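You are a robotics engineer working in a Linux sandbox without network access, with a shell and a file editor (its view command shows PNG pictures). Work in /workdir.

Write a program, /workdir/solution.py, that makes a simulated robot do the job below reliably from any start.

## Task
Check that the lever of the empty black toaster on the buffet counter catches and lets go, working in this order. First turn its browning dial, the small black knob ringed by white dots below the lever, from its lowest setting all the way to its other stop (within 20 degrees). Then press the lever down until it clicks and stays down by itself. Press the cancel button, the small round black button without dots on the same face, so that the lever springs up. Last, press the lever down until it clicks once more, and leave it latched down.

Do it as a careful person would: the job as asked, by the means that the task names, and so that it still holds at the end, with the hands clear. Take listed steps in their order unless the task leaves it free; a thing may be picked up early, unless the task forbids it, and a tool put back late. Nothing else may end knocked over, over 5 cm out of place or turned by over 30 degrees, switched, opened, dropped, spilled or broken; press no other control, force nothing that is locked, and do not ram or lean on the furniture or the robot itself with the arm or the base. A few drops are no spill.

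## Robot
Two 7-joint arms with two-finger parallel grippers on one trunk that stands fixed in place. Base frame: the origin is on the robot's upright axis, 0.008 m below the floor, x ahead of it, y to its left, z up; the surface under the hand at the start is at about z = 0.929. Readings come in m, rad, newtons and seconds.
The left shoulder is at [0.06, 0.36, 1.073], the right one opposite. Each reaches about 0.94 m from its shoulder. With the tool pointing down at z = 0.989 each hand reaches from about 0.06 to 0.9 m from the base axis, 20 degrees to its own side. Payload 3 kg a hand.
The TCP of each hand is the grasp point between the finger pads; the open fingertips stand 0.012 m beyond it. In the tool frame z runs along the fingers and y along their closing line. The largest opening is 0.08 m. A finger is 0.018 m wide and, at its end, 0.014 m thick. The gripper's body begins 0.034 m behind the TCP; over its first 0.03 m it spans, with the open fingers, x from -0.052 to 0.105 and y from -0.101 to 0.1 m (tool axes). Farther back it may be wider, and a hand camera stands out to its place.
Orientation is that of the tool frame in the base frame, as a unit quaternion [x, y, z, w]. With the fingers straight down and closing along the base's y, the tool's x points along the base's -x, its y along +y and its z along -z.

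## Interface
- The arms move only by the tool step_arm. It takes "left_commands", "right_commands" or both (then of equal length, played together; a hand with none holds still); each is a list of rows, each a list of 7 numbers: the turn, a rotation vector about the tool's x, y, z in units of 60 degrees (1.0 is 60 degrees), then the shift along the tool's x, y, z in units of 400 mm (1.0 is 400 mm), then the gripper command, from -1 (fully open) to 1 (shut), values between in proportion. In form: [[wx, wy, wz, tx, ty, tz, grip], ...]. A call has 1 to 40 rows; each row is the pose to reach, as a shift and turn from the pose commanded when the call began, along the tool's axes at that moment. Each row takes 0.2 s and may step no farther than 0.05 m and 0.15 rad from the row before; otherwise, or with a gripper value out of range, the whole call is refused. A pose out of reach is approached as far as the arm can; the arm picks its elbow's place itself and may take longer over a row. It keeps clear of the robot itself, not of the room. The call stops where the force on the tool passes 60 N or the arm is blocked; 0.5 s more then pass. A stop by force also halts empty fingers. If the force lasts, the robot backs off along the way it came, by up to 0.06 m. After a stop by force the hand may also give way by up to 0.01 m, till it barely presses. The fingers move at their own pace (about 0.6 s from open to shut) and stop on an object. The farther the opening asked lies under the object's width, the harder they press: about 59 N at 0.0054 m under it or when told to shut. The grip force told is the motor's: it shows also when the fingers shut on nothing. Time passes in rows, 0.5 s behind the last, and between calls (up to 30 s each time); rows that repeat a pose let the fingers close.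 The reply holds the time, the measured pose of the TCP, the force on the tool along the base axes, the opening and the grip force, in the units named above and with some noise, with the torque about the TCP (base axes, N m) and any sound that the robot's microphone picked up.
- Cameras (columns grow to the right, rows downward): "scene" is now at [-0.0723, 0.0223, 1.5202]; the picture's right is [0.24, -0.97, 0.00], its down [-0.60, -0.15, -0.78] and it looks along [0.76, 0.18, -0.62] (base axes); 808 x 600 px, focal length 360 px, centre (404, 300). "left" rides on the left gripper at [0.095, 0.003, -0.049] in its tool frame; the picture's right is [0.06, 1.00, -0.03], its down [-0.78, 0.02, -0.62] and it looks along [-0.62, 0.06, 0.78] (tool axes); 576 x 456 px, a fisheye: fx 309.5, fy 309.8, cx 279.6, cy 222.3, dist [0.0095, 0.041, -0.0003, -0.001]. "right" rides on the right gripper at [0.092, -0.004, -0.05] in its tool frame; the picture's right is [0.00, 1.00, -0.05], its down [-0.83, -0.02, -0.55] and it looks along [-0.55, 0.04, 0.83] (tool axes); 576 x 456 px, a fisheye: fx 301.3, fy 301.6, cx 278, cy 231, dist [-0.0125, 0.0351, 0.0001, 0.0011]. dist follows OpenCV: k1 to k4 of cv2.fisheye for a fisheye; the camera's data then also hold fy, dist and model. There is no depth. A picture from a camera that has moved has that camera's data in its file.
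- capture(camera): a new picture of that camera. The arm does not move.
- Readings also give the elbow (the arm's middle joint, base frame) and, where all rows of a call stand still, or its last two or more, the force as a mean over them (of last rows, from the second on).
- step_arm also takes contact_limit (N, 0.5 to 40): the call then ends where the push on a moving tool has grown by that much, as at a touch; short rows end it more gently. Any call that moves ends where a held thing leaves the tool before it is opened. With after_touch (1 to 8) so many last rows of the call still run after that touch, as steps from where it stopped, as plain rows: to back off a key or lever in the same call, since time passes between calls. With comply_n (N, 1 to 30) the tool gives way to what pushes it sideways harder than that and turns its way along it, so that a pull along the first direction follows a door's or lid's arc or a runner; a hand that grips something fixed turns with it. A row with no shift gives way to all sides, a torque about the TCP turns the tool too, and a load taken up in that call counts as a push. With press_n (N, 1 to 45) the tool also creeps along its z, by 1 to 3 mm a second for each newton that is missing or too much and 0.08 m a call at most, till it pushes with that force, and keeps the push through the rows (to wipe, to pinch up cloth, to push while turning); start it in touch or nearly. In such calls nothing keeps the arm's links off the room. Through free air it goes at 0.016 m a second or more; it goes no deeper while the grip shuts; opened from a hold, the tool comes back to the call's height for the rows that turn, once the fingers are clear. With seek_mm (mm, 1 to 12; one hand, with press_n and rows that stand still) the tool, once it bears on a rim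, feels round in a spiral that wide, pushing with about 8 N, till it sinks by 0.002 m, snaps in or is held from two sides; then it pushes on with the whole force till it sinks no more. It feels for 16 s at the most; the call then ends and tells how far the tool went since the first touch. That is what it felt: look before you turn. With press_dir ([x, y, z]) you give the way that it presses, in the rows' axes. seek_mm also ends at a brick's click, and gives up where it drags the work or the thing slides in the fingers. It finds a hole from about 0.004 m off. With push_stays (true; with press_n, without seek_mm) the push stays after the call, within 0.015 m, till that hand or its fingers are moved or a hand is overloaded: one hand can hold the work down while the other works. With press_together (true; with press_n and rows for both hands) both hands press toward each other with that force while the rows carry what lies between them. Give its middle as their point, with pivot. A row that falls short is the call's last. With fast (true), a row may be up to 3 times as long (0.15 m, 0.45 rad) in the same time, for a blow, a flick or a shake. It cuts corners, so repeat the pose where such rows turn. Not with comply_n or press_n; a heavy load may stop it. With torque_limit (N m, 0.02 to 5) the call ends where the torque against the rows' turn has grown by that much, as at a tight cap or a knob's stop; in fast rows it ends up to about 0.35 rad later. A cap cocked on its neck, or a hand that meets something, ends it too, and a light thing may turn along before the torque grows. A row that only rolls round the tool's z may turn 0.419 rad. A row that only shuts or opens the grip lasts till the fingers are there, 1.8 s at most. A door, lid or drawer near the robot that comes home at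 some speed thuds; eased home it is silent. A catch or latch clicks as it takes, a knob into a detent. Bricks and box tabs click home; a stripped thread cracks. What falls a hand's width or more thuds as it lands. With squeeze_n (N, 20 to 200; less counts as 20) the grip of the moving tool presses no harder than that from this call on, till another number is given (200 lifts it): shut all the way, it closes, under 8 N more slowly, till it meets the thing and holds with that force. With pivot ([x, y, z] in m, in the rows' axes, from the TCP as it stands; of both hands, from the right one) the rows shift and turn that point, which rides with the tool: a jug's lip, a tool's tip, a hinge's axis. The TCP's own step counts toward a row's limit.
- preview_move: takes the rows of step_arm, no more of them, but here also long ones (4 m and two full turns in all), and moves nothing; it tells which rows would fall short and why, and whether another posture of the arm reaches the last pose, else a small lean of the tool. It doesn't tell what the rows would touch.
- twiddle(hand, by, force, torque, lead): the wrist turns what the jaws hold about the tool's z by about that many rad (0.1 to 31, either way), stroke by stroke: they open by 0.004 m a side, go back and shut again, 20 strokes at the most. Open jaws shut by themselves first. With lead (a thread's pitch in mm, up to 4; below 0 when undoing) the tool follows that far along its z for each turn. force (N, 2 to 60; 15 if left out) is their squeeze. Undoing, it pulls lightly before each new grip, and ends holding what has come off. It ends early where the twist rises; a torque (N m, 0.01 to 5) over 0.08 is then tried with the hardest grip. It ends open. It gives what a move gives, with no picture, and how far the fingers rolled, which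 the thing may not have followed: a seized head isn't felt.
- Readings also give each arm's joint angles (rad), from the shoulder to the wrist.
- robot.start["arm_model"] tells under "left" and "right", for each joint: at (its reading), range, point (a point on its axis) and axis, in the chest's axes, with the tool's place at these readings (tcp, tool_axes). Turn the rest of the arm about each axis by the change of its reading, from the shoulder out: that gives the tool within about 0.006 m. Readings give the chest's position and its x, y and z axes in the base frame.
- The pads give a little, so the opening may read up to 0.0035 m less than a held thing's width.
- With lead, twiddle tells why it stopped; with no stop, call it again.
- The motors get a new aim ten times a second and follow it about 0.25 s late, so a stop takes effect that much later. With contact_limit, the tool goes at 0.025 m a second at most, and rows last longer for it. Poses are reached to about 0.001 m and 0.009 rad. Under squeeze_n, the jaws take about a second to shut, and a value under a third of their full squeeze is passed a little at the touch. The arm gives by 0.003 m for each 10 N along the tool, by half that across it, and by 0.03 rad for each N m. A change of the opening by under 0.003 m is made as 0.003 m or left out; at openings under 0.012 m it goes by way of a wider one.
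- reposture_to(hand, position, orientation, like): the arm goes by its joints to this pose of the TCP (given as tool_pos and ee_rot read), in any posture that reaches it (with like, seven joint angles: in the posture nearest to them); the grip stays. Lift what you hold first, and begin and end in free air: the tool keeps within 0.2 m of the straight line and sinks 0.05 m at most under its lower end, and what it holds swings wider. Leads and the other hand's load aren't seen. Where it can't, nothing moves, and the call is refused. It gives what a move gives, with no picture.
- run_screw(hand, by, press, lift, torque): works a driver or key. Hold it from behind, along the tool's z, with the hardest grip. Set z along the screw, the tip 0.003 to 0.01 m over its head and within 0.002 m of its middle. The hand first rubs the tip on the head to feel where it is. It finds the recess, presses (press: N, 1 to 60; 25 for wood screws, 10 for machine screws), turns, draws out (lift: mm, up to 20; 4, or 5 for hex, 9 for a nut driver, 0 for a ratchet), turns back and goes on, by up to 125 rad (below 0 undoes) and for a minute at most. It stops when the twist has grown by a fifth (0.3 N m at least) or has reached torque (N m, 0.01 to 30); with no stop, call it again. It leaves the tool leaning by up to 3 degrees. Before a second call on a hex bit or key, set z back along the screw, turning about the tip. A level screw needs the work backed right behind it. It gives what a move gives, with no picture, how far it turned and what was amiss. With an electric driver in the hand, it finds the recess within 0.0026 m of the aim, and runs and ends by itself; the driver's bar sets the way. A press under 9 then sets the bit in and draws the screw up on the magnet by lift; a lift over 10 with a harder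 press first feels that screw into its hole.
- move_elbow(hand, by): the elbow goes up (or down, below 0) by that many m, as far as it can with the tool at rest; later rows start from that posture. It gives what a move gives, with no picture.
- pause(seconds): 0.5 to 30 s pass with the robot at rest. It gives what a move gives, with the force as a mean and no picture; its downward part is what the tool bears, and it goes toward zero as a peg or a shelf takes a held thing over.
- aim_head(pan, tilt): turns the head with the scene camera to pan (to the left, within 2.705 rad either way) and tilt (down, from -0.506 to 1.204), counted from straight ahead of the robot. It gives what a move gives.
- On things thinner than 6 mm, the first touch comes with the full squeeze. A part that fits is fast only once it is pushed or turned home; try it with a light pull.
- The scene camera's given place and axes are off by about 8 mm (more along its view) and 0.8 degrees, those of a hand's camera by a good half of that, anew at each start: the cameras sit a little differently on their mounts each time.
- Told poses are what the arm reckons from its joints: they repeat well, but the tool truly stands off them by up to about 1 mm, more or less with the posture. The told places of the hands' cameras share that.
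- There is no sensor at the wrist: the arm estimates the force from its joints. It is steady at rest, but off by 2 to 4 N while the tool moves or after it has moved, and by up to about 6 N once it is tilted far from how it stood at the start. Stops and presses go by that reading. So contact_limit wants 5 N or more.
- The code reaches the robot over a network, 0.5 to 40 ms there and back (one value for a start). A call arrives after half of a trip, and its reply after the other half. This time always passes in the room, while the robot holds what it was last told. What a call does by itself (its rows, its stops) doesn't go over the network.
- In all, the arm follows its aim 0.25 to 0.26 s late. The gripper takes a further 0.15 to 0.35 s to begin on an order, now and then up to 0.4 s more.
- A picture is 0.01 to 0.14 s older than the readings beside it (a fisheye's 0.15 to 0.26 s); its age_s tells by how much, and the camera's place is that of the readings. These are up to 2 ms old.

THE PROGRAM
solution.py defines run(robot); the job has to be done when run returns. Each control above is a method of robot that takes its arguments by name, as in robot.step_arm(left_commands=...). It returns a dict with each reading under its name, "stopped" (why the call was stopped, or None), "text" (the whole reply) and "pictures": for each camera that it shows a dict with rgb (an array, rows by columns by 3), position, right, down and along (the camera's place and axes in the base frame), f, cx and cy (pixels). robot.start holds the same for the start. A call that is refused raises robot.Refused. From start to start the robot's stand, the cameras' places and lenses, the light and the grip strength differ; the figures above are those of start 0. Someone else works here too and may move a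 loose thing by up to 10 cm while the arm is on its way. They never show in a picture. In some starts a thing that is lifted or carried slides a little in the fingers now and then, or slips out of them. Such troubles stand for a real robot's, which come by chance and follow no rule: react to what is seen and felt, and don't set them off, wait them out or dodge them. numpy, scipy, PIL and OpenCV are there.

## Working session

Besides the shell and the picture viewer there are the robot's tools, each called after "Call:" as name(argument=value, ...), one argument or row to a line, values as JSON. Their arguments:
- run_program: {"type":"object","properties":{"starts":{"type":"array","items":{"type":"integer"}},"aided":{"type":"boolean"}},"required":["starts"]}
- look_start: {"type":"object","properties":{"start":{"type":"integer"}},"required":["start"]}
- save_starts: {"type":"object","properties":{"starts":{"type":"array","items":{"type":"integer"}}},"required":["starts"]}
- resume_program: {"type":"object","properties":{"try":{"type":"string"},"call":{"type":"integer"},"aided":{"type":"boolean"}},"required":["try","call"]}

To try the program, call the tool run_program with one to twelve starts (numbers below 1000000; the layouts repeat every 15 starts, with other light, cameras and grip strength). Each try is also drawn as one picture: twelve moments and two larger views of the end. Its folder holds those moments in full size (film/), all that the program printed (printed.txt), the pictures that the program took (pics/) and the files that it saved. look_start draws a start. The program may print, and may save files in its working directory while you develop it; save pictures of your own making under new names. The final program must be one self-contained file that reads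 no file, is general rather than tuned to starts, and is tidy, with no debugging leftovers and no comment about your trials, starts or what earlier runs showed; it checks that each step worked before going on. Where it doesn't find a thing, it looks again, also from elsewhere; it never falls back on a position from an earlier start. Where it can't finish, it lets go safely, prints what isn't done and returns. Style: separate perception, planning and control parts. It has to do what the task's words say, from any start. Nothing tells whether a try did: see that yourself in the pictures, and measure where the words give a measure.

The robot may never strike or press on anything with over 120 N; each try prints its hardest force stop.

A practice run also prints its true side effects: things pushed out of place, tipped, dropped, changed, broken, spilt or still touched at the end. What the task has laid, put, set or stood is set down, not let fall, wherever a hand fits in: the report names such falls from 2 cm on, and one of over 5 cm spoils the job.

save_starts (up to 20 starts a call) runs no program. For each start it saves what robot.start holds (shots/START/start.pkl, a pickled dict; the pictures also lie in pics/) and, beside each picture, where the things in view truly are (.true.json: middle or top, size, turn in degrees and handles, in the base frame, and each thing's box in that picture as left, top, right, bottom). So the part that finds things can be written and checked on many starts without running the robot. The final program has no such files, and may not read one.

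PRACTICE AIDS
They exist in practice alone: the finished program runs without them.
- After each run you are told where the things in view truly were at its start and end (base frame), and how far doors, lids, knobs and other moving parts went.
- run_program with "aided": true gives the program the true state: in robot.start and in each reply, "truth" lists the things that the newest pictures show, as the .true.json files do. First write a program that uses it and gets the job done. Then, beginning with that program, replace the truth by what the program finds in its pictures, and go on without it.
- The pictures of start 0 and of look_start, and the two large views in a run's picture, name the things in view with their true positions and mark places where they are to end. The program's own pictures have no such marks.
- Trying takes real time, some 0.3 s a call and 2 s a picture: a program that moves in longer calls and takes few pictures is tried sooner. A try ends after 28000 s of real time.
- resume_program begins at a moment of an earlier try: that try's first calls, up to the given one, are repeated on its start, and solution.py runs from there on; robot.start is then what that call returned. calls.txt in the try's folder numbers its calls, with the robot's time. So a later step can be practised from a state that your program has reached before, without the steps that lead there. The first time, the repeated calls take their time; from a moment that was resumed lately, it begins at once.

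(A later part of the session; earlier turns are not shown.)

```bash
cd /workdir; cat dev/s1_base.py dev/s2_perc.py
```

```text
"""Test a toaster: dial to its far stop, latch the lever, cancel, latch again.

The file has four parts: shapes, perception, planning and control.
Lengths are in metres and angles in radians unless a name says degrees.
"""
from contextlib import ExitStack, suppress
from dataclasses import dataclass, replace
from itertools import islice, product

import cv2
import numpy as np
from scipy.ndimage import map_coordinates
from scipy.optimize import least_squares
from scipy.spatial.transform import Rotation

DEG = np.pi / 180
X, Y, Z = np.eye(3)


class Unfinished(Exception):
    """A step could not be done; the message says why."""


class NotSeen(Unfinished):
    """The toaster doesn't show where it is looked for."""


class OutOfReach(Unfinished):
    """The working arm has no free way to where it is needed."""


# =============================================================================
# Shapes
# =============================================================================

def turn(axis, angle):
    """Rotation matrix about a unit axis."""
    return cv2.Rodrigues(np.asarray(axis, float) * angle)[0]


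def rotvec(matrix):
    return Rotation.from_matrix(matrix).as_rotvec()


@dataclass(frozen=True)
class Place:
    """Where a thing stands on the counter. Its x runs into it, y to the left, z up."""
    x: float
    y: float
    z: float
    yaw: float
    scale: float = 1.0

    @property
    def origin(self):
        return np.array([self.x, self.y, self.z])

    @property
    def axes(self):
        return turn(Z, self.yaw)

    def world(self, local):
        return self.origin + self.scale * np.asarray(local) @ self.axes.T

    def local(self, world):
        return (np.asarray(world) - self.origin) @ self.axes / self.scale

    def pose(self, local):
        """A hand's pose in the base frame, from one in this thing's axes."""
        return Pose(self.world(local.position), self.axes @ local.axes)


@dataclass(frozen=True, eq=False)
class Pose:
    """Position and axes of a hand's TCP."""
    position: np.ndarray
    axes: np.ndarray

    def world(self, local):
        return self.position + np.asarray(local) @ self.axes.T

    def shifted(self, shift):
        return Pose(self.position + shift, self.axes)

    def turned(self, axis, angle, about):
        rotation = turn(axis, angle)
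        return Pose(about + rotation @ (self.position - about), rotation @ self.axes)

    def steps_to(self, goal, step, turn_step):
        """Evenly spaced poses on the straight way to the goal, the goal included."""
        shift, twist = goal.position - self.position, rotvec(goal.axes @ self.axes.T)
        count = int(max(np.linalg.norm(shift) / step, np.linalg.norm(twist) / turn_step)) + 1
        return [Pose(self.position + part * shift, turn(twist, part) @ self.axes)
                for part in np.arange(1, count + 1) / count]


ROUGH_COUNTER_Z = 0.923

# The toaster, counted from the foot of the middle of its control face.
TOASTER_SIZE = np.array([0.27, 0.17, 0.19])
TOASTER_CORNER = 0.045
FRONT_RIM = np.array([0.038, 0.0, 0.19])
PLATE_CENTRE = np.array([0.135, 0.0, 0.1918])
PLATE_HALF = (0.091, 0.052)
SLOT_HALF_LENGTH, SLOT_INNER, SLOT_OUTER = 0.082, 0.013, 0.043
DIAL = np.array([0.0, -0.03, 0.038])
DIAL_DIAMETER = 0.0228
DIAL_RANGE = 250 * DEG
NUMERAL_RADIUS = 0.0225
NUMERAL_ANGLES = np.array([0, 50, 100, 250]) * DEG  # those that the knob doesn't hide from above
POINTER_PROUD = 0.0115
CANCEL = np.array([-0.0038, 0.03, 0.038])
CANCEL_TRAVEL = 0.002
LEVER_TOP = np.array([-0.012, 0.0, 0.163])
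LEVER_SIZE = np.array([0.019, 0.032, 0.010])
LEVER_TRAVEL = 0.076


def on_dial(angle, radius, proud=0.0):
    """Toaster points round the dial; the angle runs clockwise from the top."""
    angle, radius = np.broadcast_arrays(angle, radius)
    return DIAL + np.stack([np.full(angle.shape, -proud), -radius * np.sin(angle), radius * np.cos(angle)], -1)


@dataclass(frozen=True)
class Neighbour:
    """A thing beside the toaster: the lines by which it is found and the boxes to keep out of."""
    name: str
    lines: np.ndarray
    boxes: tuple
    yaw_range: float
    scale_range: float


def outline(*chains):
    return np.array([pair for chain in chains for pair in zip(chain, chain[1:])], float)


def microwave_shape():
    """Counted from the foot of its front left corner."""
    depth, width, top, bottom, door = 0.385, -0.5, 0.291, 0.01, 0.03
    lines = outline(
        [(0, -0.3, bottom), (0, 0, bottom), (0, 0, top), (0, -0.3, top)],
        [(0, 0, top), (depth, 0, top), (depth, 0, 0.15)],
        [(0, 0, bottom), (0.2, 0, bottom)],
        [(door, 0, bottom), (door, 0, top), (door, -0.2, top)],
        [(0, 0, 0.061), (0, -0.3, 0.061)],
        [(0, -0.042, 0.061), (0, -0.042, 0.249)],
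        [(0, 0, 0.249), (0, -0.3, 0.249)])
    boxes = (((0, width, 0), (depth, 0, top)),
             ((0.02, width, top), (depth, 0.015, top + 0.06)),  # what may lie on it
             ((0.05, width, top), (depth, -0.2, top + 0.24)),
             ((-0.055, width, 0), (0, -0.33, top)))  # its handle and dial
    return Neighbour("microwave", lines, boxes, 20 * DEG, 0.02)


def rack_shape():
    """Counted from the middle of its foot."""
    a, b, rail, knee, top = 0.118, 0.083, 0.135, 0.217, 0.223
    sides = [chain for y in (-b, b) for chain in (
        [(a, y, 0), (-a, y, 0), (-a, y, rail), (0.005, y, knee), (a, y, top), (a, y, 0)],
        [(-a, y, rail), (a, y, rail)])]
    bars = [[(x, -b, z), (x, b, z)] for x, z in ((-a, 0.002), (-a, rail), (a, rail), (a, top))]
    a, b = a + 0.004, b + 0.004
    boxes = (((-a, -b, 0), (a, b, 0.165)), ((-0.08, -b, 0), (a, b, 0.195)), ((-0.04, -b, 0), (a, b, 0.228)),
             ((-0.1, b, 0), (a, 0.4, 0.15)))  # the last is for the bins beside it
    return Neighbour("wire rack", outline(*sides, *bars), boxes, 60 * DEG, 0.13)


MICROWAVE, RACK = microwave_shape(), rack_shape()
# Where things may stand as long as they have not been looked at, counted from the toaster's foot.
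UNSEEN = Neighbour("unseen", outline(), (((-0.17, -1, 0), (1, 1, 0.3)), ((-0.12, -1, 0), (1, -0.3, 0.53))), 0, 0)


# =============================================================================
# Perception
# =============================================================================

class View:
    """A picture with its camera. The mount error is a shift and a turn in the camera's axes."""

    def __init__(self, picture, mount_error=np.zeros(6)):
        self.picture = picture
        u, _, vt = np.linalg.svd(np.column_stack([picture[k] for k in ("right", "down", "along")]))
        self.position = np.asarray(picture["position"]) + u @ vt @ mount_error[:3]
        self.axes = u @ vt @ turn(mount_error[3:], 1.0)
        self.focal = np.array([picture["f"], picture.get("fy", picture["f"])])
        self.centre = np.array([picture["cx"], picture["cy"]])
        self.fisheye = picture.get("dist")

    def grey(self, blur=0.6):
        grey = cv2.cvtColor(np.asarray(self.picture["rgb"], np.uint8), cv2.COLOR_RGB2GRAY)
        return cv2.GaussianBlur(grey.astype(np.float32), (0, 0), blur)

    def project(self, points):
        ray = (np.asarray(points) - self.position) @ self.axes
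        if self.fisheye is None:
            return ray[..., :2] / np.maximum(ray[..., 2:], 1e-3) * self.focal + self.centre
        across = np.hypot(ray[..., 0], ray[..., 1]) + 1e-12
        angle = np.arctan2(across, ray[..., 2])
        bent = angle * np.polyval([*self.fisheye[::-1], 1.0], angle ** 2)
        return ray[..., :2] * (bent / across)[..., None] * self.focal + self.centre

    def sample(self, image, points):
        """The image's values at a 2-D array of points in the room; 0 outside the picture."""
        pixels = self.project(points).astype(np.float32)
        return cv2.remap(image, pixels[..., 0], pixels[..., 1], cv2.INTER_LINEAR)

    def sees(self, points):
        return self.holds(self.project(points))

    def holds(self, pixels, border=6):
        size = np.array(self.picture["rgb"].shape[1::-1])
        inside = np.all((pixels > border) & (pixels < size - border), axis=-1)
        if self.fisheye is not None:
            inside &= np.linalg.norm(pixels - self.centre, axis=-1) < 0.54 * size[0] - border
        return inside


def plane_grid(origin, row_axis, rows, column_axis, columns):
    return origin + rows[:, None, None] * row_axis + columns[None, :, None] * column_axis


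def plate_pattern(yaw, cell):
    """Brightness and mask of the toaster's top from above: a bright plate with two dark slots."""
    ticks = np.arange(-45, 46) * cell
    along, across, _ = np.abs(plane_grid(np.zeros(3), X, ticks, Y, ticks) @ turn(Z, yaw)).transpose(2, 0, 1)
    pattern = np.where((along < PLATE_HALF[0]) & (across < PLATE_HALF[1]), 1.0, 0.3)
    pattern[(along < SLOT_HALF_LENGTH) & (across > SLOT_INNER) & (across < SLOT_OUTER)] = 0.0
    mask = (along < PLATE_HALF[0] + 0.015) & (across < PLATE_HALF[1] + 0.015)
    return cv2.GaussianBlur(pattern.astype(np.float32), (0, 0), 0.7), mask.astype(np.float32)


def find_toaster(view, counter_z, near=(0.8, 0.0), reach=(0.5, 0.9), height_errors=(0.0,)):
    """The toaster's rough place from its slotted top, or None."""
    cell = 0.003
    xs, ys = (np.arange(c - r, c + r, cell) for c, r in zip(near, reach))
    tops = [view.sample(view.grey(), plane_grid((counter_z + PLATE_CENTRE[2] + error) * Z, X, xs, Y, ys))
            for error in height_errors]
    best_match, best = 0.68, None
    for yaw, top in product(np.arange(-88, 90, 4) * DEG, tops):
        pattern, mask = plate_pattern(yaw, cell)
        count = mask.sum()
        pattern = (pattern - (pattern * mask).sum() / count) * mask
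        spread = cv2.filter2D(top * top, -1, mask) - cv2.filter2D(top, -1, mask) ** 2 / count
        match = cv2.filter2D(top, -1, pattern / np.linalg.norm(pattern)) / np.sqrt(np.abs(spread) + 50 * count)
        row, column = np.unravel_index(match.argmax(), match.shape)
        if match[row, column] > best_match:
            x, y, _ = np.array([xs[row], ys[column], 0.0]) - turn(Z, yaw) @ PLATE_CENTRE
            best_match, best = match[row, column], Place(x, y, counter_z, yaw)
    return best


def peak_offset(values):
    """Index of the largest value, refined by a parabola; None at the ends."""
    i = int(values.argmax())
    if not 0 < i < len(values) - 1:
        return None
    before, at, after = values[i - 1:i + 2]
    return i + 0.5 * (before - after) / (before - 2 * at + after - 1e-9)


def plate_sightings(view, place, search):
    """Edges of the top plate, each as (toaster point, pixel, weighted direction in the picture)."""
    edges = [((x, side * y, 0), side * sign * Y, X)
             for x in (-0.06, -0.03, 0, 0.03, 0.06) for side in (-1, 1)
             for y, sign in ((SLOT_INNER, -1), (SLOT_OUTER, 1), (PLATE_HALF[1], -1))]
    edges += [((side * PLATE_HALF[0], y, 0), -side * X, Y) for side in (-1, 1) for y in (-0.03, 0, 0.03)]
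    if view.position[2] < place.z + PLATE_CENTRE[2] + 0.1:
        return []
    grey, step, found = view.grey(), 0.0004, []
    offsets = np.arange(-search, search, step)
    for point, to_bright, along in edges:
        point = PLATE_CENTRE + point
        strip = place.world(plane_grid(point, to_bright, offsets, along, np.linspace(-0.012, 0.012, 13)))
        slope = np.gradient(cv2.GaussianBlur(view.sample(grey, strip), (0, 0), 1.5).mean(axis=1))
        index = peak_offset(slope)
        if index is not None and slope.max() > 1.5 and view.sees(strip).all():
            seen = point + (offsets[0] + index * step) * to_bright
            pixel, further = view.project(place.world([seen, seen + 0.002 * along]))
            du, dv = (further - pixel) / np.linalg.norm(further - pixel)
            found.append((point, pixel, np.array([dv, -du]) / 1.5))
    return found


def white_marks(view, place):
    """An image in which marks of the numerals' size stand out, and its pixels per metre there."""
    scale = view.focal[0] / np.linalg.norm(place.world(DIAL) - view.position)
    blur = max(0.8, 0.0013 * scale)
    return view.grey(blur) - view.grey(2.5 * blur), scale


def numerals_in_sight(lens):
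    """The numerals that show from a point in the toaster's axes, and which of them the lever can't hide."""
    points = on_dial(NUMERAL_ANGLES, NUMERAL_RADIUS, 0.0003)
    sight = lens - points
    beside_knob = points - sight * POINTER_PROUD / sight[:, :1] - DIAL
    shown = (np.hypot(*beside_knob[:, 1:].T) > 0.0155) & (-sight[:, 0] > 0.35 * np.linalg.norm(sight, axis=1))
    rays = points[:, None] + np.linspace(0, 1, 100)[:, None] * sight[:, None]
    lowered_tab = LEVER_TOP - (LEVER_TRAVEL + LEVER_SIZE[2] / 2) * Z
    sure = ~np.all(np.abs(rays - lowered_tab) < LEVER_SIZE / 2 + 0.003, axis=2).any(axis=1)
    return points[shown], sure[shown]


def numeral_sightings(view, place, search):
    """The white numerals round the dial, in the same form as the plate's edges."""
    points, sure = numerals_in_sight(place.local(view.position))
    if sure.sum() < 2 or not view.sees(place.world(points)).all():
        return []
    marks, scale = white_marks(view, place)
    reach = int(search * scale) + 2
    tried = view.project(place.world(points)) + np.array(list(product(range(-reach, reach + 1), repeat=2)))[:, None]
    strength = map_coordinates(cv2.dilate(marks, np.ones((3, 3))) + marks, tried.T[::-1], order=1).T / 2
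    best = np.sqrt(np.maximum(strength, 0)).sum(axis=1).argmax()
    seen = strength[best] > max(5, 0.35 * np.median(strength[best]))
    if seen.sum() < 3 or not seen[sure].all():
        return []
    ticks = np.linspace(-1, 1, 21) * max(2.0, 0.003 * scale)
    window = np.array(list(product(ticks, repeat=2)))
    found = []
    for point, pixel in zip(points[seen], tried[best, seen]):
        for _ in range(3):
            values = map_coordinates(marks, (pixel + window).T[::-1], order=1)
            weights = np.maximum(values - 0.5 * values.max(), 1e-9)
            pixel = pixel + weights @ window / weights.sum()
        found += [(point, pixel, direction / (0.15 + 0.00015 * scale)) for direction in np.eye(2)]
    return found


class ToasterTracker:
    """Fits the toaster's place and the mount error of one hand's camera to what that camera sees."""

    def __init__(self, guess):
        self.values = self.prior = np.array([guess.x, guess.y, guess.z, guess.yaw, 0, 0, 0, 0, 0, 0])
        self.covariance = np.diag(np.square([0.03, 0.03, 0.007, 0.1, 0.003, 0.003, 0.004, 0.008, 0.008, 0.008]))
        self.prior_covariance = self.covariance
        self.looks = []

    @property
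    def place(self):
        return Place(*self.values[:4])

    def view(self, picture):
        return View(picture, self.values[4:])

    def expect(self, place, doubt):
        """The toaster may have moved; it should now be within about `doubt` of this place."""
        self.values = self.prior = np.array([place.x, place.y, self.values[2], place.yaw, *self.values[4:]])
        self.covariance = self.covariance + np.diag(np.square([doubt, doubt, 0, 5 * doubt, 0, 0, 0, 0, 0, 0]))
        self.prior_covariance = self.covariance
        self.looks = []

    def add(self, picture, search):
        """Take in a picture if it shows the toaster within about `search` of where it is expected."""
        before = self.values, self.covariance
        for finders in ((plate_sightings, numeral_sightings), (numeral_sightings, plate_sightings), (numeral_sightings,)):
            self.looks.append(None)
            for used, reach in ((finders[:1], search), (finders, search), (finders, 0.004)):
                found = {find: find(self.view(picture), self.place, reach) for find in used}
                self.looks[-1] = (picture, sum(found.values(), []))
                self._solve()
            if self._agrees(picture, found.get(plate_sightings, []), found[numeral_sightings]):
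                return True
            self.looks.pop()
            self.values, self.covariance = before
        return False

    def _agrees(self, picture, plate, numerals):
        if plate and np.median(np.abs(self._misfit(picture, plate, self.values))) > 0.8:
            return False
        return np.abs(self._misfit(picture, numerals, self.values)).max() < 5 if numerals else len(plate) >= 24

    @staticmethod
    def _misfit(picture, sightings, values):
        points, pixels, directions = map(np.array, zip(*sightings))
        expected = View(picture, values[4:]).project(Place(*values[:4]).world(points))
        return np.sum((expected - pixels) * directions, axis=1)

    def _solve(self):
        weights = np.linalg.inv(np.linalg.cholesky(self.prior_covariance))

        def misfits(values):
            seen = [np.arcsinh(self._misfit(*look, values)) for look in self.looks if look[1]]
            return np.concatenate([weights @ (values - self.prior), *seen])

        fit = least_squares(misfits, self.values, x_scale=0.003, max_nfev=30, ftol=1e-5)
        self.values, self.covariance = fit.x, np.linalg.inv(fit.jac.T @ fit.jac)


def dial_angle(view, place):
    """How far the knob's white pointer stands clockwise of the lowest setting."""
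    angles, radii = np.arange(-20, 271, 1)[:, None] * DEG, np.linspace(0.0045, 0.0095, 6)
    grey = view.grey()
    on, before, after = (view.sample(grey, place.world(on_dial(angles + aside / radii, radii, POINTER_PROUD)))
                         for aside in (0, -0.003, 0.003))
    ridge = np.sort(on - np.maximum(before, after), axis=1)[:, :4].mean(axis=1)
    return float(angles[ridge.argmax(), 0])


def lever_is_down(view, place):
    """Whether the outline of the lever's tab shows better at the bottom of its way than at the top."""
    depth, width, height = LEVER_SIZE * (0.5, 0.5, 1)
    grey = np.log(view.grey(0.8) + 12)
    across = np.arange(-6, 7) * 0.0005
    edges = [((-depth, 0, 0), Z, Y, width), ((-depth, 0, -height), Z, Y, width), ((depth, 0, 0), Z, Y, width),
             ((0, width, 0), Y, X, depth), ((0, -width, 0), Y, X, depth)]

    def outline_strength(top):
        strips = [plane_grid(top + middle, normal, across, along, np.linspace(-0.8, 0.8, 15) * half)
                  for middle, normal, along, half in edges]
        steps = [np.median(np.diff(view.sample(grey, place.world(strip)), axis=0), axis=1) for strip in strips]
        return np.sqrt(np.abs(steps).max(axis=1)).sum()

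    return outline_strength(LEVER_TOP - LEVER_TRAVEL * Z) > outline_strength(LEVER_TOP)


def line_evidence(view, blur):
    """For twelve directions in the picture: how much each pixel looks like part of such a line."""
    shade = np.log(view.grey(0.8) + 12)
    du, dv = (cv2.Sobel(shade, cv2.CV_32F, *order, scale=1 / 8) for order in ((1, 0), (0, 1)))
    layers = []
    for angle in np.arange(12) * np.pi / 12:
        along = cv2.getGaborKernel((17, 17), 4.0, angle, 1e6, 8.0, 0)
        step = np.abs(cv2.filter2D(dv * np.cos(angle) - du * np.sin(angle), -1, along / along.sum()))
        step = (step / (step + 0.025)).astype(np.float32)
        layers.append(cv2.GaussianBlur(step, (0, 0), blur) - cv2.GaussianBlur(step, (0, 0), 3 * blur + 4))
    return np.array(layers)


def find_neighbour(views, shape, counter_z, centre, reach):
    """Search for the place where the shape's lines lie on lines in all views. Gives place and score."""
    counts = np.ceil(np.linalg.norm(shape.lines[:, 1] - shape.lines[:, 0], axis=1) / 0.04).astype(int)
    points = np.array([a + (b - a) * (i + 0.5) / n for (a, b), n in zip(shape.lines, counts) for i in range(n)])
    points = np.stack([points, points + 0.02 * np.repeat(shape.lines[:, 1] - shape.lines[:, 0], counts, axis=0)])

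    def scores(tries, evidence):
        x, y, yaw, scale = tries.T[..., None, None]
        u, v, w = np.moveaxis(points, -1, 0)
        world = np.stack([x + scale * (u * np.cos(yaw) - v * np.sin(yaw)),
                          y + scale * (u * np.sin(yaw) + v * np.cos(yaw)), counter_z + scale * w], -1)
        total = 0
        for view, layers in zip(views, evidence):
            pixel, further = np.moveaxis(view.project(world), 1, 0)
            direction = np.rint(np.arctan2(*(further - pixel).T[::-1]).T * 12 / np.pi).astype(int) % 12
            column, row = np.moveaxis(np.rint(pixel).astype(int) % layers.shape[:0:-1], -1, 0)
            total = total + (layers[direction, row, column] * view.holds(pixel)).mean(axis=1)
        return total / len(views)

    random = np.random.default_rng(0)
    middle, span = np.array([*centre, 0, 1]), np.array([*reach, shape.yaw_range, shape.scale_range])
    tries = middle + span * random.uniform(-1, 1, (24000, 4))
    for blur, keep, scatter in ((5, 400, 1), (3, 200, 0.7), (2, 100, 0.5), (1.5, 30, 0.3), (1, 10, 0.15), (1, 5, 0.07), (1, 1, 0)):
        evidence = [line_evidence(view, blur) for view in views]
        marks = np.concatenate([scores(part, evidence) for part in np.array_split(tries, len(tries) // 500)])
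        best = tries[np.argsort(-marks)[:keep]]
        noise = scatter * random.normal(size=(3000, 4)) * (0.01, 0.01, 3 * DEG, 0.03)
        tries = np.vstack([best, np.clip(np.resize(best, noise.shape) + noise, middle - span, middle + span)])
    x, y, yaw, scale = best[0]
    return Place(x, y, counter_z, yaw, scale), marks.max()


def find_neighbours(views, toaster):
    """The things to the right and the left of the toaster, as (shape, place), as far as they are there."""
    found = [(shape, *find_neighbour(views, shape, toaster.z, toaster.origin[:2] + offset, (0.18, 0.2)))
             for shape, offset in ((MICROWAVE, (-0.07, -0.22)), (RACK, (0, 0.28)))]
    return tuple((shape, place) for shape, place, score in found if score > 0.04)
```

```bash
cd /workdir; cat dev/s3_plan.py
```

```text
# =============================================================================
# Planning
# =============================================================================

UPPER_TIP, LOWER_TIP = np.array([0.009, 0.0, 0.012]), np.array([-0.009, 0.0, 0.012])  # edges of the fingertips
WIDEST, CLEAR_OPENING = 0.08, 0.034
STROKE = 30 * DEG  # the hand can roll this far round the dial between counter and lever
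AMPLE_GAP = 0.02
SWIVEL_CENTRE = np.array([0.26, 0.0, 0.0])  # a toaster that is led by its front turns about here


def beads(*capsules):
    """Rows of x, y, z and radius of spheres that fill the capsules (end, end, radius)."""
    return np.vstack([np.linspace([*a, radius], [*b, radius], 2 + int(np.linalg.norm(np.subtract(a, b)) / radius))
                      for a, b, radius in capsules])


def carried(spheres, position, axes):
    """The spheres in each of a stack of frames."""
    centres = position[..., None, :] + spheres[:, :3] @ np.swapaxes(axes, -1, -2)
    return np.concatenate([centres, np.broadcast_to(spheres[:, 3:], centres[..., :1].shape)], -1)


def box_distance(points, low, high):
    beyond = np.maximum(np.subtract(low, points), np.subtract(points, high))
    return np.linalg.norm(np.maximum(beyond, 0), axis=-1) + np.minimum(beyond.max(axis=-1), 0)


@dataclass(frozen=True)
class Room:
    """What the arm has to keep clear of."""
    toaster: Place
    neighbours: tuple = ()  # as (shape, place)
    other_arm: tuple = ()  # as spheres

    def gap_to_neighbours(self, spheres):
        gaps = [box_distance(local, *box) * place.scale - spheres[..., 3]
                for shape, place in self.neighbours for local in [place.local(spheres[..., :3])] for box in shape.boxes]
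        gaps += [np.linalg.norm(spheres[..., :3] - other[:3], axis=-1) - spheres[..., 3] - other[3]
                 for other in self.other_arm]
        return np.min([np.ones(spheres.shape[:-1]), *gaps], axis=(0, -1)) - 0.006

    def gap_to_work(self, spheres):
        """The gap to the counter, the toaster and the lever anywhere on its way."""
        local = self.toaster.local(spheres[..., :3])
        length, width, height = TOASTER_SIZE
        inner = width / 2 - TOASTER_CORNER
        beside = box_distance(local[..., :2], (TOASTER_CORNER, -inner), (length - TOASTER_CORNER, inner))
        body = np.maximum(beside - TOASTER_CORNER, local[..., 2] - height)
        half = LEVER_SIZE * (0.5, 0.5, 0)
        lever = box_distance(local, LEVER_TOP - half - (LEVER_TRAVEL + LEVER_SIZE[2]) * Z, LEVER_TOP + half)
        return (np.minimum.reduce([body, lever, local[..., 2]]) - spheres[..., 3]).min(axis=-1)

    def gap(self, spheres):
        return np.minimum(self.gap_to_neighbours(spheres), self.gap_to_work(spheres))


class ArmModel:
    """Kinematics and bulk of one arm. The methods take stacks of postures."""

    def __init__(self, start, side):
        model, chest = start["arm_model"][side], np.array(start["chest position"])
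        self.reference = np.array(model["at"])
        self.low, self.high = np.array(model["range"]).T
        self.points = chest + model["point"]
        self.axes = model["axis"] / np.linalg.norm(model["axis"], axis=1, keepdims=True)
        self.tool = Pose(chest + model["tcp"], Rotation.from_matrix(np.transpose(model["tool_axes"])).as_matrix())
        told = Pose(np.array(start[side + "_tool_pos"]), Rotation.from_quat(start[side + "_ee_rot"]).as_matrix())
        self.lens = (start["pictures"][side]["position"] - told.position) @ told.axes
        out, camera = (1 if side == "left" else -1), self.lens - 0.015 * Z
        self.fingers = beads(*(((0, y, 0.002), (0, 1.4 * y, -0.04), 0.014) for y in (-0.022, 0, 0.022)))
        self.hand = beads(
            *(((x, -0.092, -0.047), (x, 0.092, -0.047), 0.011) for x in (-0.007, 0.007)),
            *(((0, y, -0.06), (0, y, -0.09), 0.019) for y in (-0.084, 0.084)),
            ((0, -0.06, -0.078), (0, 0.06, -0.078), 0.029),
            ((-0.043, -0.01, -0.05), (-0.043, 0.01, -0.05), 0.011),
            ((-0.038, 0, -0.055), (-0.025, 0, -0.1), 0.014),
            (camera, (0.03, 0, -0.1), 0.02),
            ((0, 0, -0.14), (0, 0, -0.25), 0.052),
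            ((0.04, 0.04 * out, -0.12), (0.07, 0.07 * out, -0.12), 0.029))
        shoulder, elbow, wrist = self.points[[1, 3, 4]]
        back = self.axes[4] * np.sign((elbow - wrist) @ self.axes[4])
        bulge = wrist - 0.075 * out * self.axes[5]
        self.links = {
            2: beads(((shoulder + self.points[2]) / 2, self.points[2], 0.08),
                     (elbow - 0.06 * self.axes[3], elbow + 0.06 * self.axes[3], 0.08)),
            4: beads((wrist + 0.38 * back, wrist + 0.2 * back, 0.07), (wrist + 0.2 * back, bulge, 0.062)),
            5: beads((wrist, self.tool.world((0, 0, -0.207)), 0.06))}

    def frames(self, postures):
        """For each link, the shift and the turn that take it from the reference to each posture."""
        turns = Rotation.from_rotvec(((postures - self.reference)[..., None] * self.axes).reshape(-1, 3)).as_matrix()
        shift, rotation, frames = np.zeros(3), np.eye(3), []
        for point, own in zip(self.points, turns.reshape(-1, 7, 3, 3).swapaxes(0, 1)):
            shift, rotation = shift + rotation @ point - rotation @ own @ point, rotation @ own
            frames.append((shift, rotation))
        return frames

    def tool_frames(self, frames):
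        shift, rotation = frames[-1]
        return shift + rotation @ self.tool.position, rotation @ self.tool.axes

    def pose(self, posture):
        position, axes = self.tool_frames(self.frames(posture[None]))
        return Pose(position[0], axes[0])

    def bulk(self, postures, with_hand):
        frames = self.frames(postures)
        parts = [carried(spheres, *frames[link]) for link, spheres in self.links.items()]
        if with_hand:
            parts.append(carried(np.vstack([self.hand, self.fingers]), *self.tool_frames(frames)))
        return np.concatenate(parts, axis=1)

    def solve(self, pose, postures, rounds):
        """Move the postures as little as will reach the pose. Gives them and which of them got there."""
        for _ in range(rounds):
            frames = self.frames(postures)
            position, axes = self.tool_frames(frames)
            miss = np.hstack([pose.position - position, 0.3 * rotvec(pose.axes @ axes.swapaxes(1, 2))])
            points = np.stack([shift + rotation @ point for (shift, rotation), point in zip(frames, self.points)], 1)
            spins = np.stack([rotation @ axis for (_, rotation), axis in zip(frames, self.axes)], 1)
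            effect = np.concatenate([np.cross(spins, position[:, None] - points), 0.3 * spins], axis=2)
            change = (effect @ np.linalg.solve(effect.swapaxes(1, 2) @ effect + 2e-4 * np.eye(6), miss[..., None]))[..., 0]
            change /= np.maximum(1, np.abs(change).max(axis=1, keepdims=True) / 0.4)
            postures = np.clip(postures + change, self.low + 0.06, self.high - 0.06)
        return postures, np.linalg.norm(miss, axis=1) < 0.001

    def slack(self, postures):
        """How far the joints are from their limits; 0 with the elbow low or in front of the trunk."""
        shift, rotation = self.frames(postures)[2]
        elbow, shoulder = shift + rotation @ self.points[3], self.points[1]
        free = (elbow[:, 2] > shoulder[2]) & (elbow[:, 1] / shoulder[1] + np.maximum(elbow[:, 0], 0) > 0.5)
        return np.minimum(postures - self.low, self.high - postures).min(axis=1) * free


def aimed(tool_point, target, yaw, pitch, roll=0.0):
    """The pose that puts a point of the tool on a target. At zero angles it points ahead, camera on top."""
    axes = turn(Z, yaw) @ turn(Y, pitch) @ np.column_stack([Z, -Y, X]) @ turn(Z, roll)
    return Pose(target - axes @ tool_point, axes)


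def backed_off(pose):
    return pose.shifted(-0.032 * pose.axes[:, 2])


@dataclass(frozen=True)
class Way:
    """One way to work on the toaster: the hand's poses in the toaster's axes, from free air to free air."""
    poses: tuple
    opening: float = 0.0
    cost: float = 0.0  # what speaks against it, as metres of clearance
    led_to: tuple = ()  # if the hand leads the toaster: where that stands at each of the poses

    def relative_poses(self):
        """The poses in the axes of the toaster as it stands at the time."""
        return [Pose(place.local(pose.position), place.axes.T @ pose.axes)
                for pose, place in zip(self.poses, self.led_to)] or self.poses


def dial_ways():
    """Pinch the knob from the front: approach, both ends of a stroke, way out."""
    grasp = aimed(UPPER_TIP, DIAL + (-0.002, 0, 0.009), 0, 20.5 * DEG)
    first, last = (grasp.turned(X, angle, DIAL) for angle in (-STROKE / 2, STROKE / 2))
    return [Way((backed_off(grasp), first, last, backed_off(grasp)), CLEAR_OPENING)]


def lever_ways():
    """Push the tab with the shut fingers: approach, above it, bottom of its way, lifted off, way out."""
    tips = np.array([edge + side * 0.012 * Y for edge in (UPPER_TIP, LOWER_TIP) for side in (-1, 1)])
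    attitudes = [*product((0, -15, 15, -30, 30), [12], (0, -25, 25)), *product(range(-60, 61, 15), [24], (-90, 90))]
    ways = []
    for skew, pitch, roll in np.array(attitudes) * DEG:
        corners = aimed(np.zeros(3), np.zeros(3), skew, pitch, roll).world(tips)
        lowest = corners[corners[:, 2] < corners[:, 2].min() + 1e-4].mean(axis=0)
        target = (-0.004 - corners[:, 0].max(), -lowest[1], LEVER_TOP[2] - lowest[2])
        top = aimed(np.zeros(3), np.array(target), skew, pitch, roll)
        above, bottom, lifted = (top.shifted(rise * Z) for rise in (0.012, -LEVER_TRAVEL, 0.015 - LEVER_TRAVEL))
        ways.append(Way((backed_off(above), above, bottom, lifted, backed_off(lifted)),
                        0.0, 0.01 * abs(skew) + 0.008 * abs(roll)))
    return ways


def cancel_ways():
    """Poke the button with the shut fingers, or with one finger of the open hand: approach, touch, way out."""
    ways = []
    for opening, skew in ((0, 0), (0, 5), (0, -5), (0, 10), (WIDEST, 0), (WIDEST, 5)):
        aside = opening / 2 + 0.007 if opening else 0.0
        touch = aimed(UPPER_TIP - aside * Y, CANCEL + 0.003 * Z, skew * DEG, 22.3 * DEG)
        ways.append(Way((backed_off(touch), touch, backed_off(touch)), opening, 0.0005 * abs(skew) + 0.1 * aside))
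    return ways


def steadying_ways():
    """Bear on the toaster's top, ahead of the slots, with the shut fingers: above it, on it."""
    attitudes = [*product((35, 55, 75), [0]), (75, 180)]
    ways = []
    for skew, (pitch, roll) in product(range(-90, 91, 15), attitudes):
        spot = FRONT_RIM - 0.035 * np.sin(skew * DEG) * Y
        touch = aimed(UPPER_TIP if roll else LOWER_TIP, spot, skew * DEG, pitch * DEG, roll * DEG)
        ways.append(Way((touch.shifted(0.04 * Z), touch)))
    return ways


DIAL_WAYS, LEVER_WAYS, CANCEL_WAYS, STEADYING_WAYS = dial_ways(), lever_ways(), cancel_ways(), steadying_ways()


def survey_ways(toaster, side):
    """Look down from above all that may stand on the counter: from the left (1), the right (-1) or between."""
    ways = []
    for part, back in product((1, 0.6, 0.2), (0.2, 0.24)):
        aside = part * side
        pose = aimed(np.zeros(3), np.array([-back, 0.12 * aside, 0.4 - 0.06 * abs(side)]), -0.5 * aside, 72 * DEG, np.pi)
        ways.append(Way((pose.turned(Z, -toaster.yaw, np.zeros(3)),), 0.0, 0.02 * (1 - part) + 0.1 * back))
    return ways


def sides_by_preference(start, toaster):
    """The right wrist bulges away from the microwave, but is at its limits if the toaster is far or faces that arm."""
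    x, y, _ = toaster.origin - ArmModel(start, "right").points[1]
    handy = np.hypot(x, y) < 0.765 and np.arctan2(y, x) - toaster.yaw > 8 * DEG
    return ("right", "left") if handy else ("left", "right")


def led(place, angle, pull):
    """The places that the toaster passes as its front is swung round and drawn forward."""
    places = [place]
    for _ in range(4):
        yaw = places[-1].yaw + angle / 4
        x, y, _ = places[-1].world(SWIVEL_CENTRE - pull / 8 * X) - turn(Z, yaw) @ (SWIVEL_CENTRE + pull / 8 * X)
        places.append(replace(place, x=x, y=y, yaw=yaw))
    return places


def shifted_through(place, angle, pull):
    """The places that the toaster passes as it is led and then, if the pull is below zero, pushed back."""
    places = led(place, angle, max(pull, 0))
    return places + led(places[-1], 0, pull)[1:] if pull < 0 else places


def leading_ways(angle, pull):
    """Pinch the lever's tab and lead the toaster on its rear feet: approach, grasp, path, set down, way out."""
    places = led(Place(0, 0, 0, 0), angle, pull)
    for skew, roll, pitch in product(np.arange(-70, 71, 10) * DEG, (-90 * DEG, 90 * DEG), (3 * DEG, 12 * DEG)):
        tab = np.array([-0.019, -0.008 * np.sin(skew - angle / 2), LEVER_TOP[2] - LEVER_SIZE[2] / 2])
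        held = [aimed(np.zeros(3), place.world(tab), skew, pitch, roll) for place in places]
        path = [pose.shifted(0.006 * Z) for pose in held]
        yield Way((backed_off(held[0]), held[0], *path, held[-1], backed_off(held[-1])), CLEAR_OPENING,
                  0.008 * abs(skew - angle / 2) + 0.03 * pitch, (*places[:1] * 2, *places, *places[-1:] * 2))


def pushing_ways(distance):
    """Push the toaster back, low on its face where it can't tip: approach, just short of it, end, way out."""
    first, last = Place(0, 0, 0, 0), Place(distance, 0, 0, 0)
    for roll, height in ((0, 0.07), (-25, 0.075), (25, 0.075), (-50, 0.09), (50, 0.09)):
        touch = aimed(0.014 * Z, height * Z, 0, 12 * DEG, roll * DEG)
        near, end = touch.shifted(-0.005 * X), touch.shifted((distance + 0.003) * X)
        yield Way((backed_off(near), near, end, backed_off(end)), 0.0, 0.0002 * abs(roll), (first, first, last, last))


def departure(place, home):
    """How far the toaster is out of place; 1 is as much as it may end with."""
    middle = TOASTER_SIZE[0] / 2 * X
    shift = np.linalg.norm((place.world(middle) - home.world(middle))[:2])
    return max(shift / 0.05, abs(place.yaw - home.yaw) / (30 * DEG))


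class Planner:
    """Chooses places, poses and postures for one arm."""

    def __init__(self, arm):
        self.arm = arm
        self.random = np.random.default_rng(0)

    def ranked(self, room, ways):
        """The ways for which the hand has room, as (drawback, way), best first."""
        def hand_at(poses):
            poses = [room.toaster.pose(pose) for pose in poses]
            return carried(self.arm.hand, np.array([p.position for p in poses]), np.array([p.axes for p in poses]))

        rated = []
        for way in ways:
            gap = room.gap_to_neighbours(hand_at(way.poses)).min()
            if gap > -0.003 and room.gap_to_work(hand_at(way.relative_poses())).min() > -0.001:
                rated.append((way.cost + max(0, AMPLE_GAP - gap) ** 2 / 0.015, way))
        return sorted(rated, key=lambda pair: pair[0])

    def shift(self, room, home, tasks, farthest):
        """Angle and pull that leave room for the tasks and the toaster near home; None if there are none.

        A pull below zero is a push that follows the swing.
        """
        options = []
        for angle, pull in product(np.arange(-44, 45, 2) * DEG, np.arange(-13, 14) * 0.01):
            end = shifted_through(room.toaster, angle, pull)[-1]
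            moves, away = int(angle != 0 or pull > 0) + int(pull < 0), departure(end, home)
            if not moves:
                options.append((0.5 * max(0, away - farthest), angle, pull))
            elif end.world(SWIVEL_CENTRE)[0] < home.world(SWIVEL_CENTRE)[0] - 0.005:  # no nearer to the wall
                effort = 0.005 * moves + 0.015 * away + 0.005 * (away > 0.75)
                options.append((effort + 0.5 * max(0, away + 0.15 - farthest), angle, pull))
        best_cost, best = np.inf, None
        for cost, angle, pull in sorted(options):
            for drawback in self._shift_drawbacks(room, angle, pull, tasks):
                cost += drawback
                if cost >= best_cost:
                    break
            else:
                best_cost, best = cost, (angle, pull)
        return best

    def _shift_drawbacks(self, room, angle, pull, tasks):
        """What speaks against a shift, piece by piece, the quickest to tell first."""
        yield 0
        places = shifted_through(room.toaster, angle, pull)
        jobs = [(replace(room, toaster=places[-1]), ways) for ways in tasks]
        if angle or pull:
            corners = np.array([(x, y, 0.1) for x in np.linspace(0.045, 0.225, 7) for y in (-0.04, 0.04)])
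            body = np.array([(*point, TOASTER_CORNER) for place in places[1:] for point in place.world(corners)])
            yield 4 * max(0, -room.gap_to_neighbours(body))
        if angle or pull > 0:
            jobs.append((room, leading_ways(angle, max(pull, 0))))
        if pull < 0:
            jobs.append((replace(room, toaster=led(room.toaster, angle, 0)[-1]), pushing_ways(-pull)))
        chosen = []
        for where, ways in jobs:
            rated = self.ranked(where, ways)
            yield min((drawback - 0.7 * way.cost for drawback, way in rated), default=np.inf)
            chosen.append((where, [way for _, way in rated[:3]]))
        for where, ways in chosen:
            costs = [cost for way in ways for cost, _ in self._postures(where, way, self.arm.reference, 0)]
            yield min(costs, default=0.1)

    def viewpoints(self, room, roll, wanted_distance):
        """Ways to hold the camera on the control face, with nothing in between and room for the hand."""
        ways = []
        for distance, skew, pitch in product((0.18, 0.23, 0.28, 0.33), np.arange(-50, 51, 10) * DEG, (0, 12, 25)):
            sight = self.arm.lens + distance * np.array([-0.5, 0, 0.87])
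            local = aimed(sight, np.array([0, -0.015, 0.085]), skew - 0.5 * np.sin(roll), pitch * DEG, roll)
            pose, lens = room.toaster.pose(local), local.world(self.arm.lens)
            hand = carried(np.vstack([self.arm.hand, self.arm.fingers]), pose.position, pose.axes)
            ray = beads((*room.toaster.world([DIAL, lens]), 0.01))
            squareness = -lens[0] / np.linalg.norm(lens - DIAL)
            _, sure = numerals_in_sight(lens)
            if squareness > 0.45 and len(sure) >= 3 and room.gap(hand) > 0.025 and room.gap_to_neighbours(ray) > 0:
                cost = 0.1 * abs(distance - wanted_distance) + 0.01 * (abs(skew) + 1 - squareness) + 0.002 * (4 - sure.sum())
                ways.append(Way((local,), CLEAR_OPENING, cost))
        return ways

    def approaches(self, room, posture, ways):
        """Pairs of a way and a route of postures to its beginning, best first."""
        options = []
        for count, (drawback, way) in enumerate(self.ranked(room, ways)):
            if count >= 12 and len(options) >= 12:
                break
            options += [(drawback + cost, way, first) for cost, first in self._postures(room, way, posture)]
        for cost, way, first in sorted(options, key=lambda option: option[0]):
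            route = self._route(room, posture, first)
            if route:
                yield way, route

    def _postures(self, room, way, posture, laziness=1):
        """The best postures from which the arm can follow a way, with costs; lazily, near the given one."""
        arm, poses = self.arm, [room.toaster.pose(pose) for pose in way.poses]
        seeds = np.vstack([posture, posture + self.random.normal(0, 0.5, (24, 7)),
                           self.random.uniform(arm.low, arm.high, (48, 7))])
        firsts, good = arm.solve(poses[0], seeds, 30)
        postures, travel = firsts, laziness * np.linalg.norm(firsts - posture, axis=1)
        gap, slack = room.gap(arm.bulk(firsts, False)), arm.slack(firsts)
        for pose in (step for a, b in zip(poses, poses[1:]) for step in a.steps_to(b, 0.03, 0.2)):
            following, reached = arm.solve(pose, postures, 5)
            travel += np.linalg.norm(following - postures, axis=1)
            postures, good = following, good & reached
            gap, slack = np.minimum(gap, room.gap(arm.bulk(postures, False))), np.minimum(slack, arm.slack(postures))
        cost = 0.5 * np.maximum(0.03 - gap, 0) + 0.04 * np.maximum(0.35 - slack, 0) + 0.0025 * travel
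        return [(cost[i], firsts[i]) for i in np.argsort(cost) if good[i] and gap[i] > 0.003 and slack[i] > 0][:8:2]

    def _route(self, room, start, goal):
        """Straight by the joints if that is clear, else by way of postures farther back and up."""
        needed = min(0.015, room.gap(self.arm.bulk(np.array([start, goal]), True)).min() - 0.003)
        for back, up in ((0, 0), (0.06, 0.03), (0.1, 0.12), (0.12, 0.25)):
            corners = [start, goal]
            if back:
                corners[1:1] = [self.arm.solve(self.arm.pose(end).shifted(up * Z - back * X), end[None], 8)[0][0]
                                for end in corners]
            if room.gap(self.arm.bulk(np.array(divided(corners, 0.05)), True)).min() > needed:
                return divided(corners, 0.9)
        return None


def divided(corners, step):
    """Postures along a chain, no joint moving more than `step` between them; the first is left out."""
    return [posture for a, b in zip(corners, corners[1:])
            for posture in np.linspace(a, b, int(np.abs(b - a).max() / step) + 2)[1:]]
```

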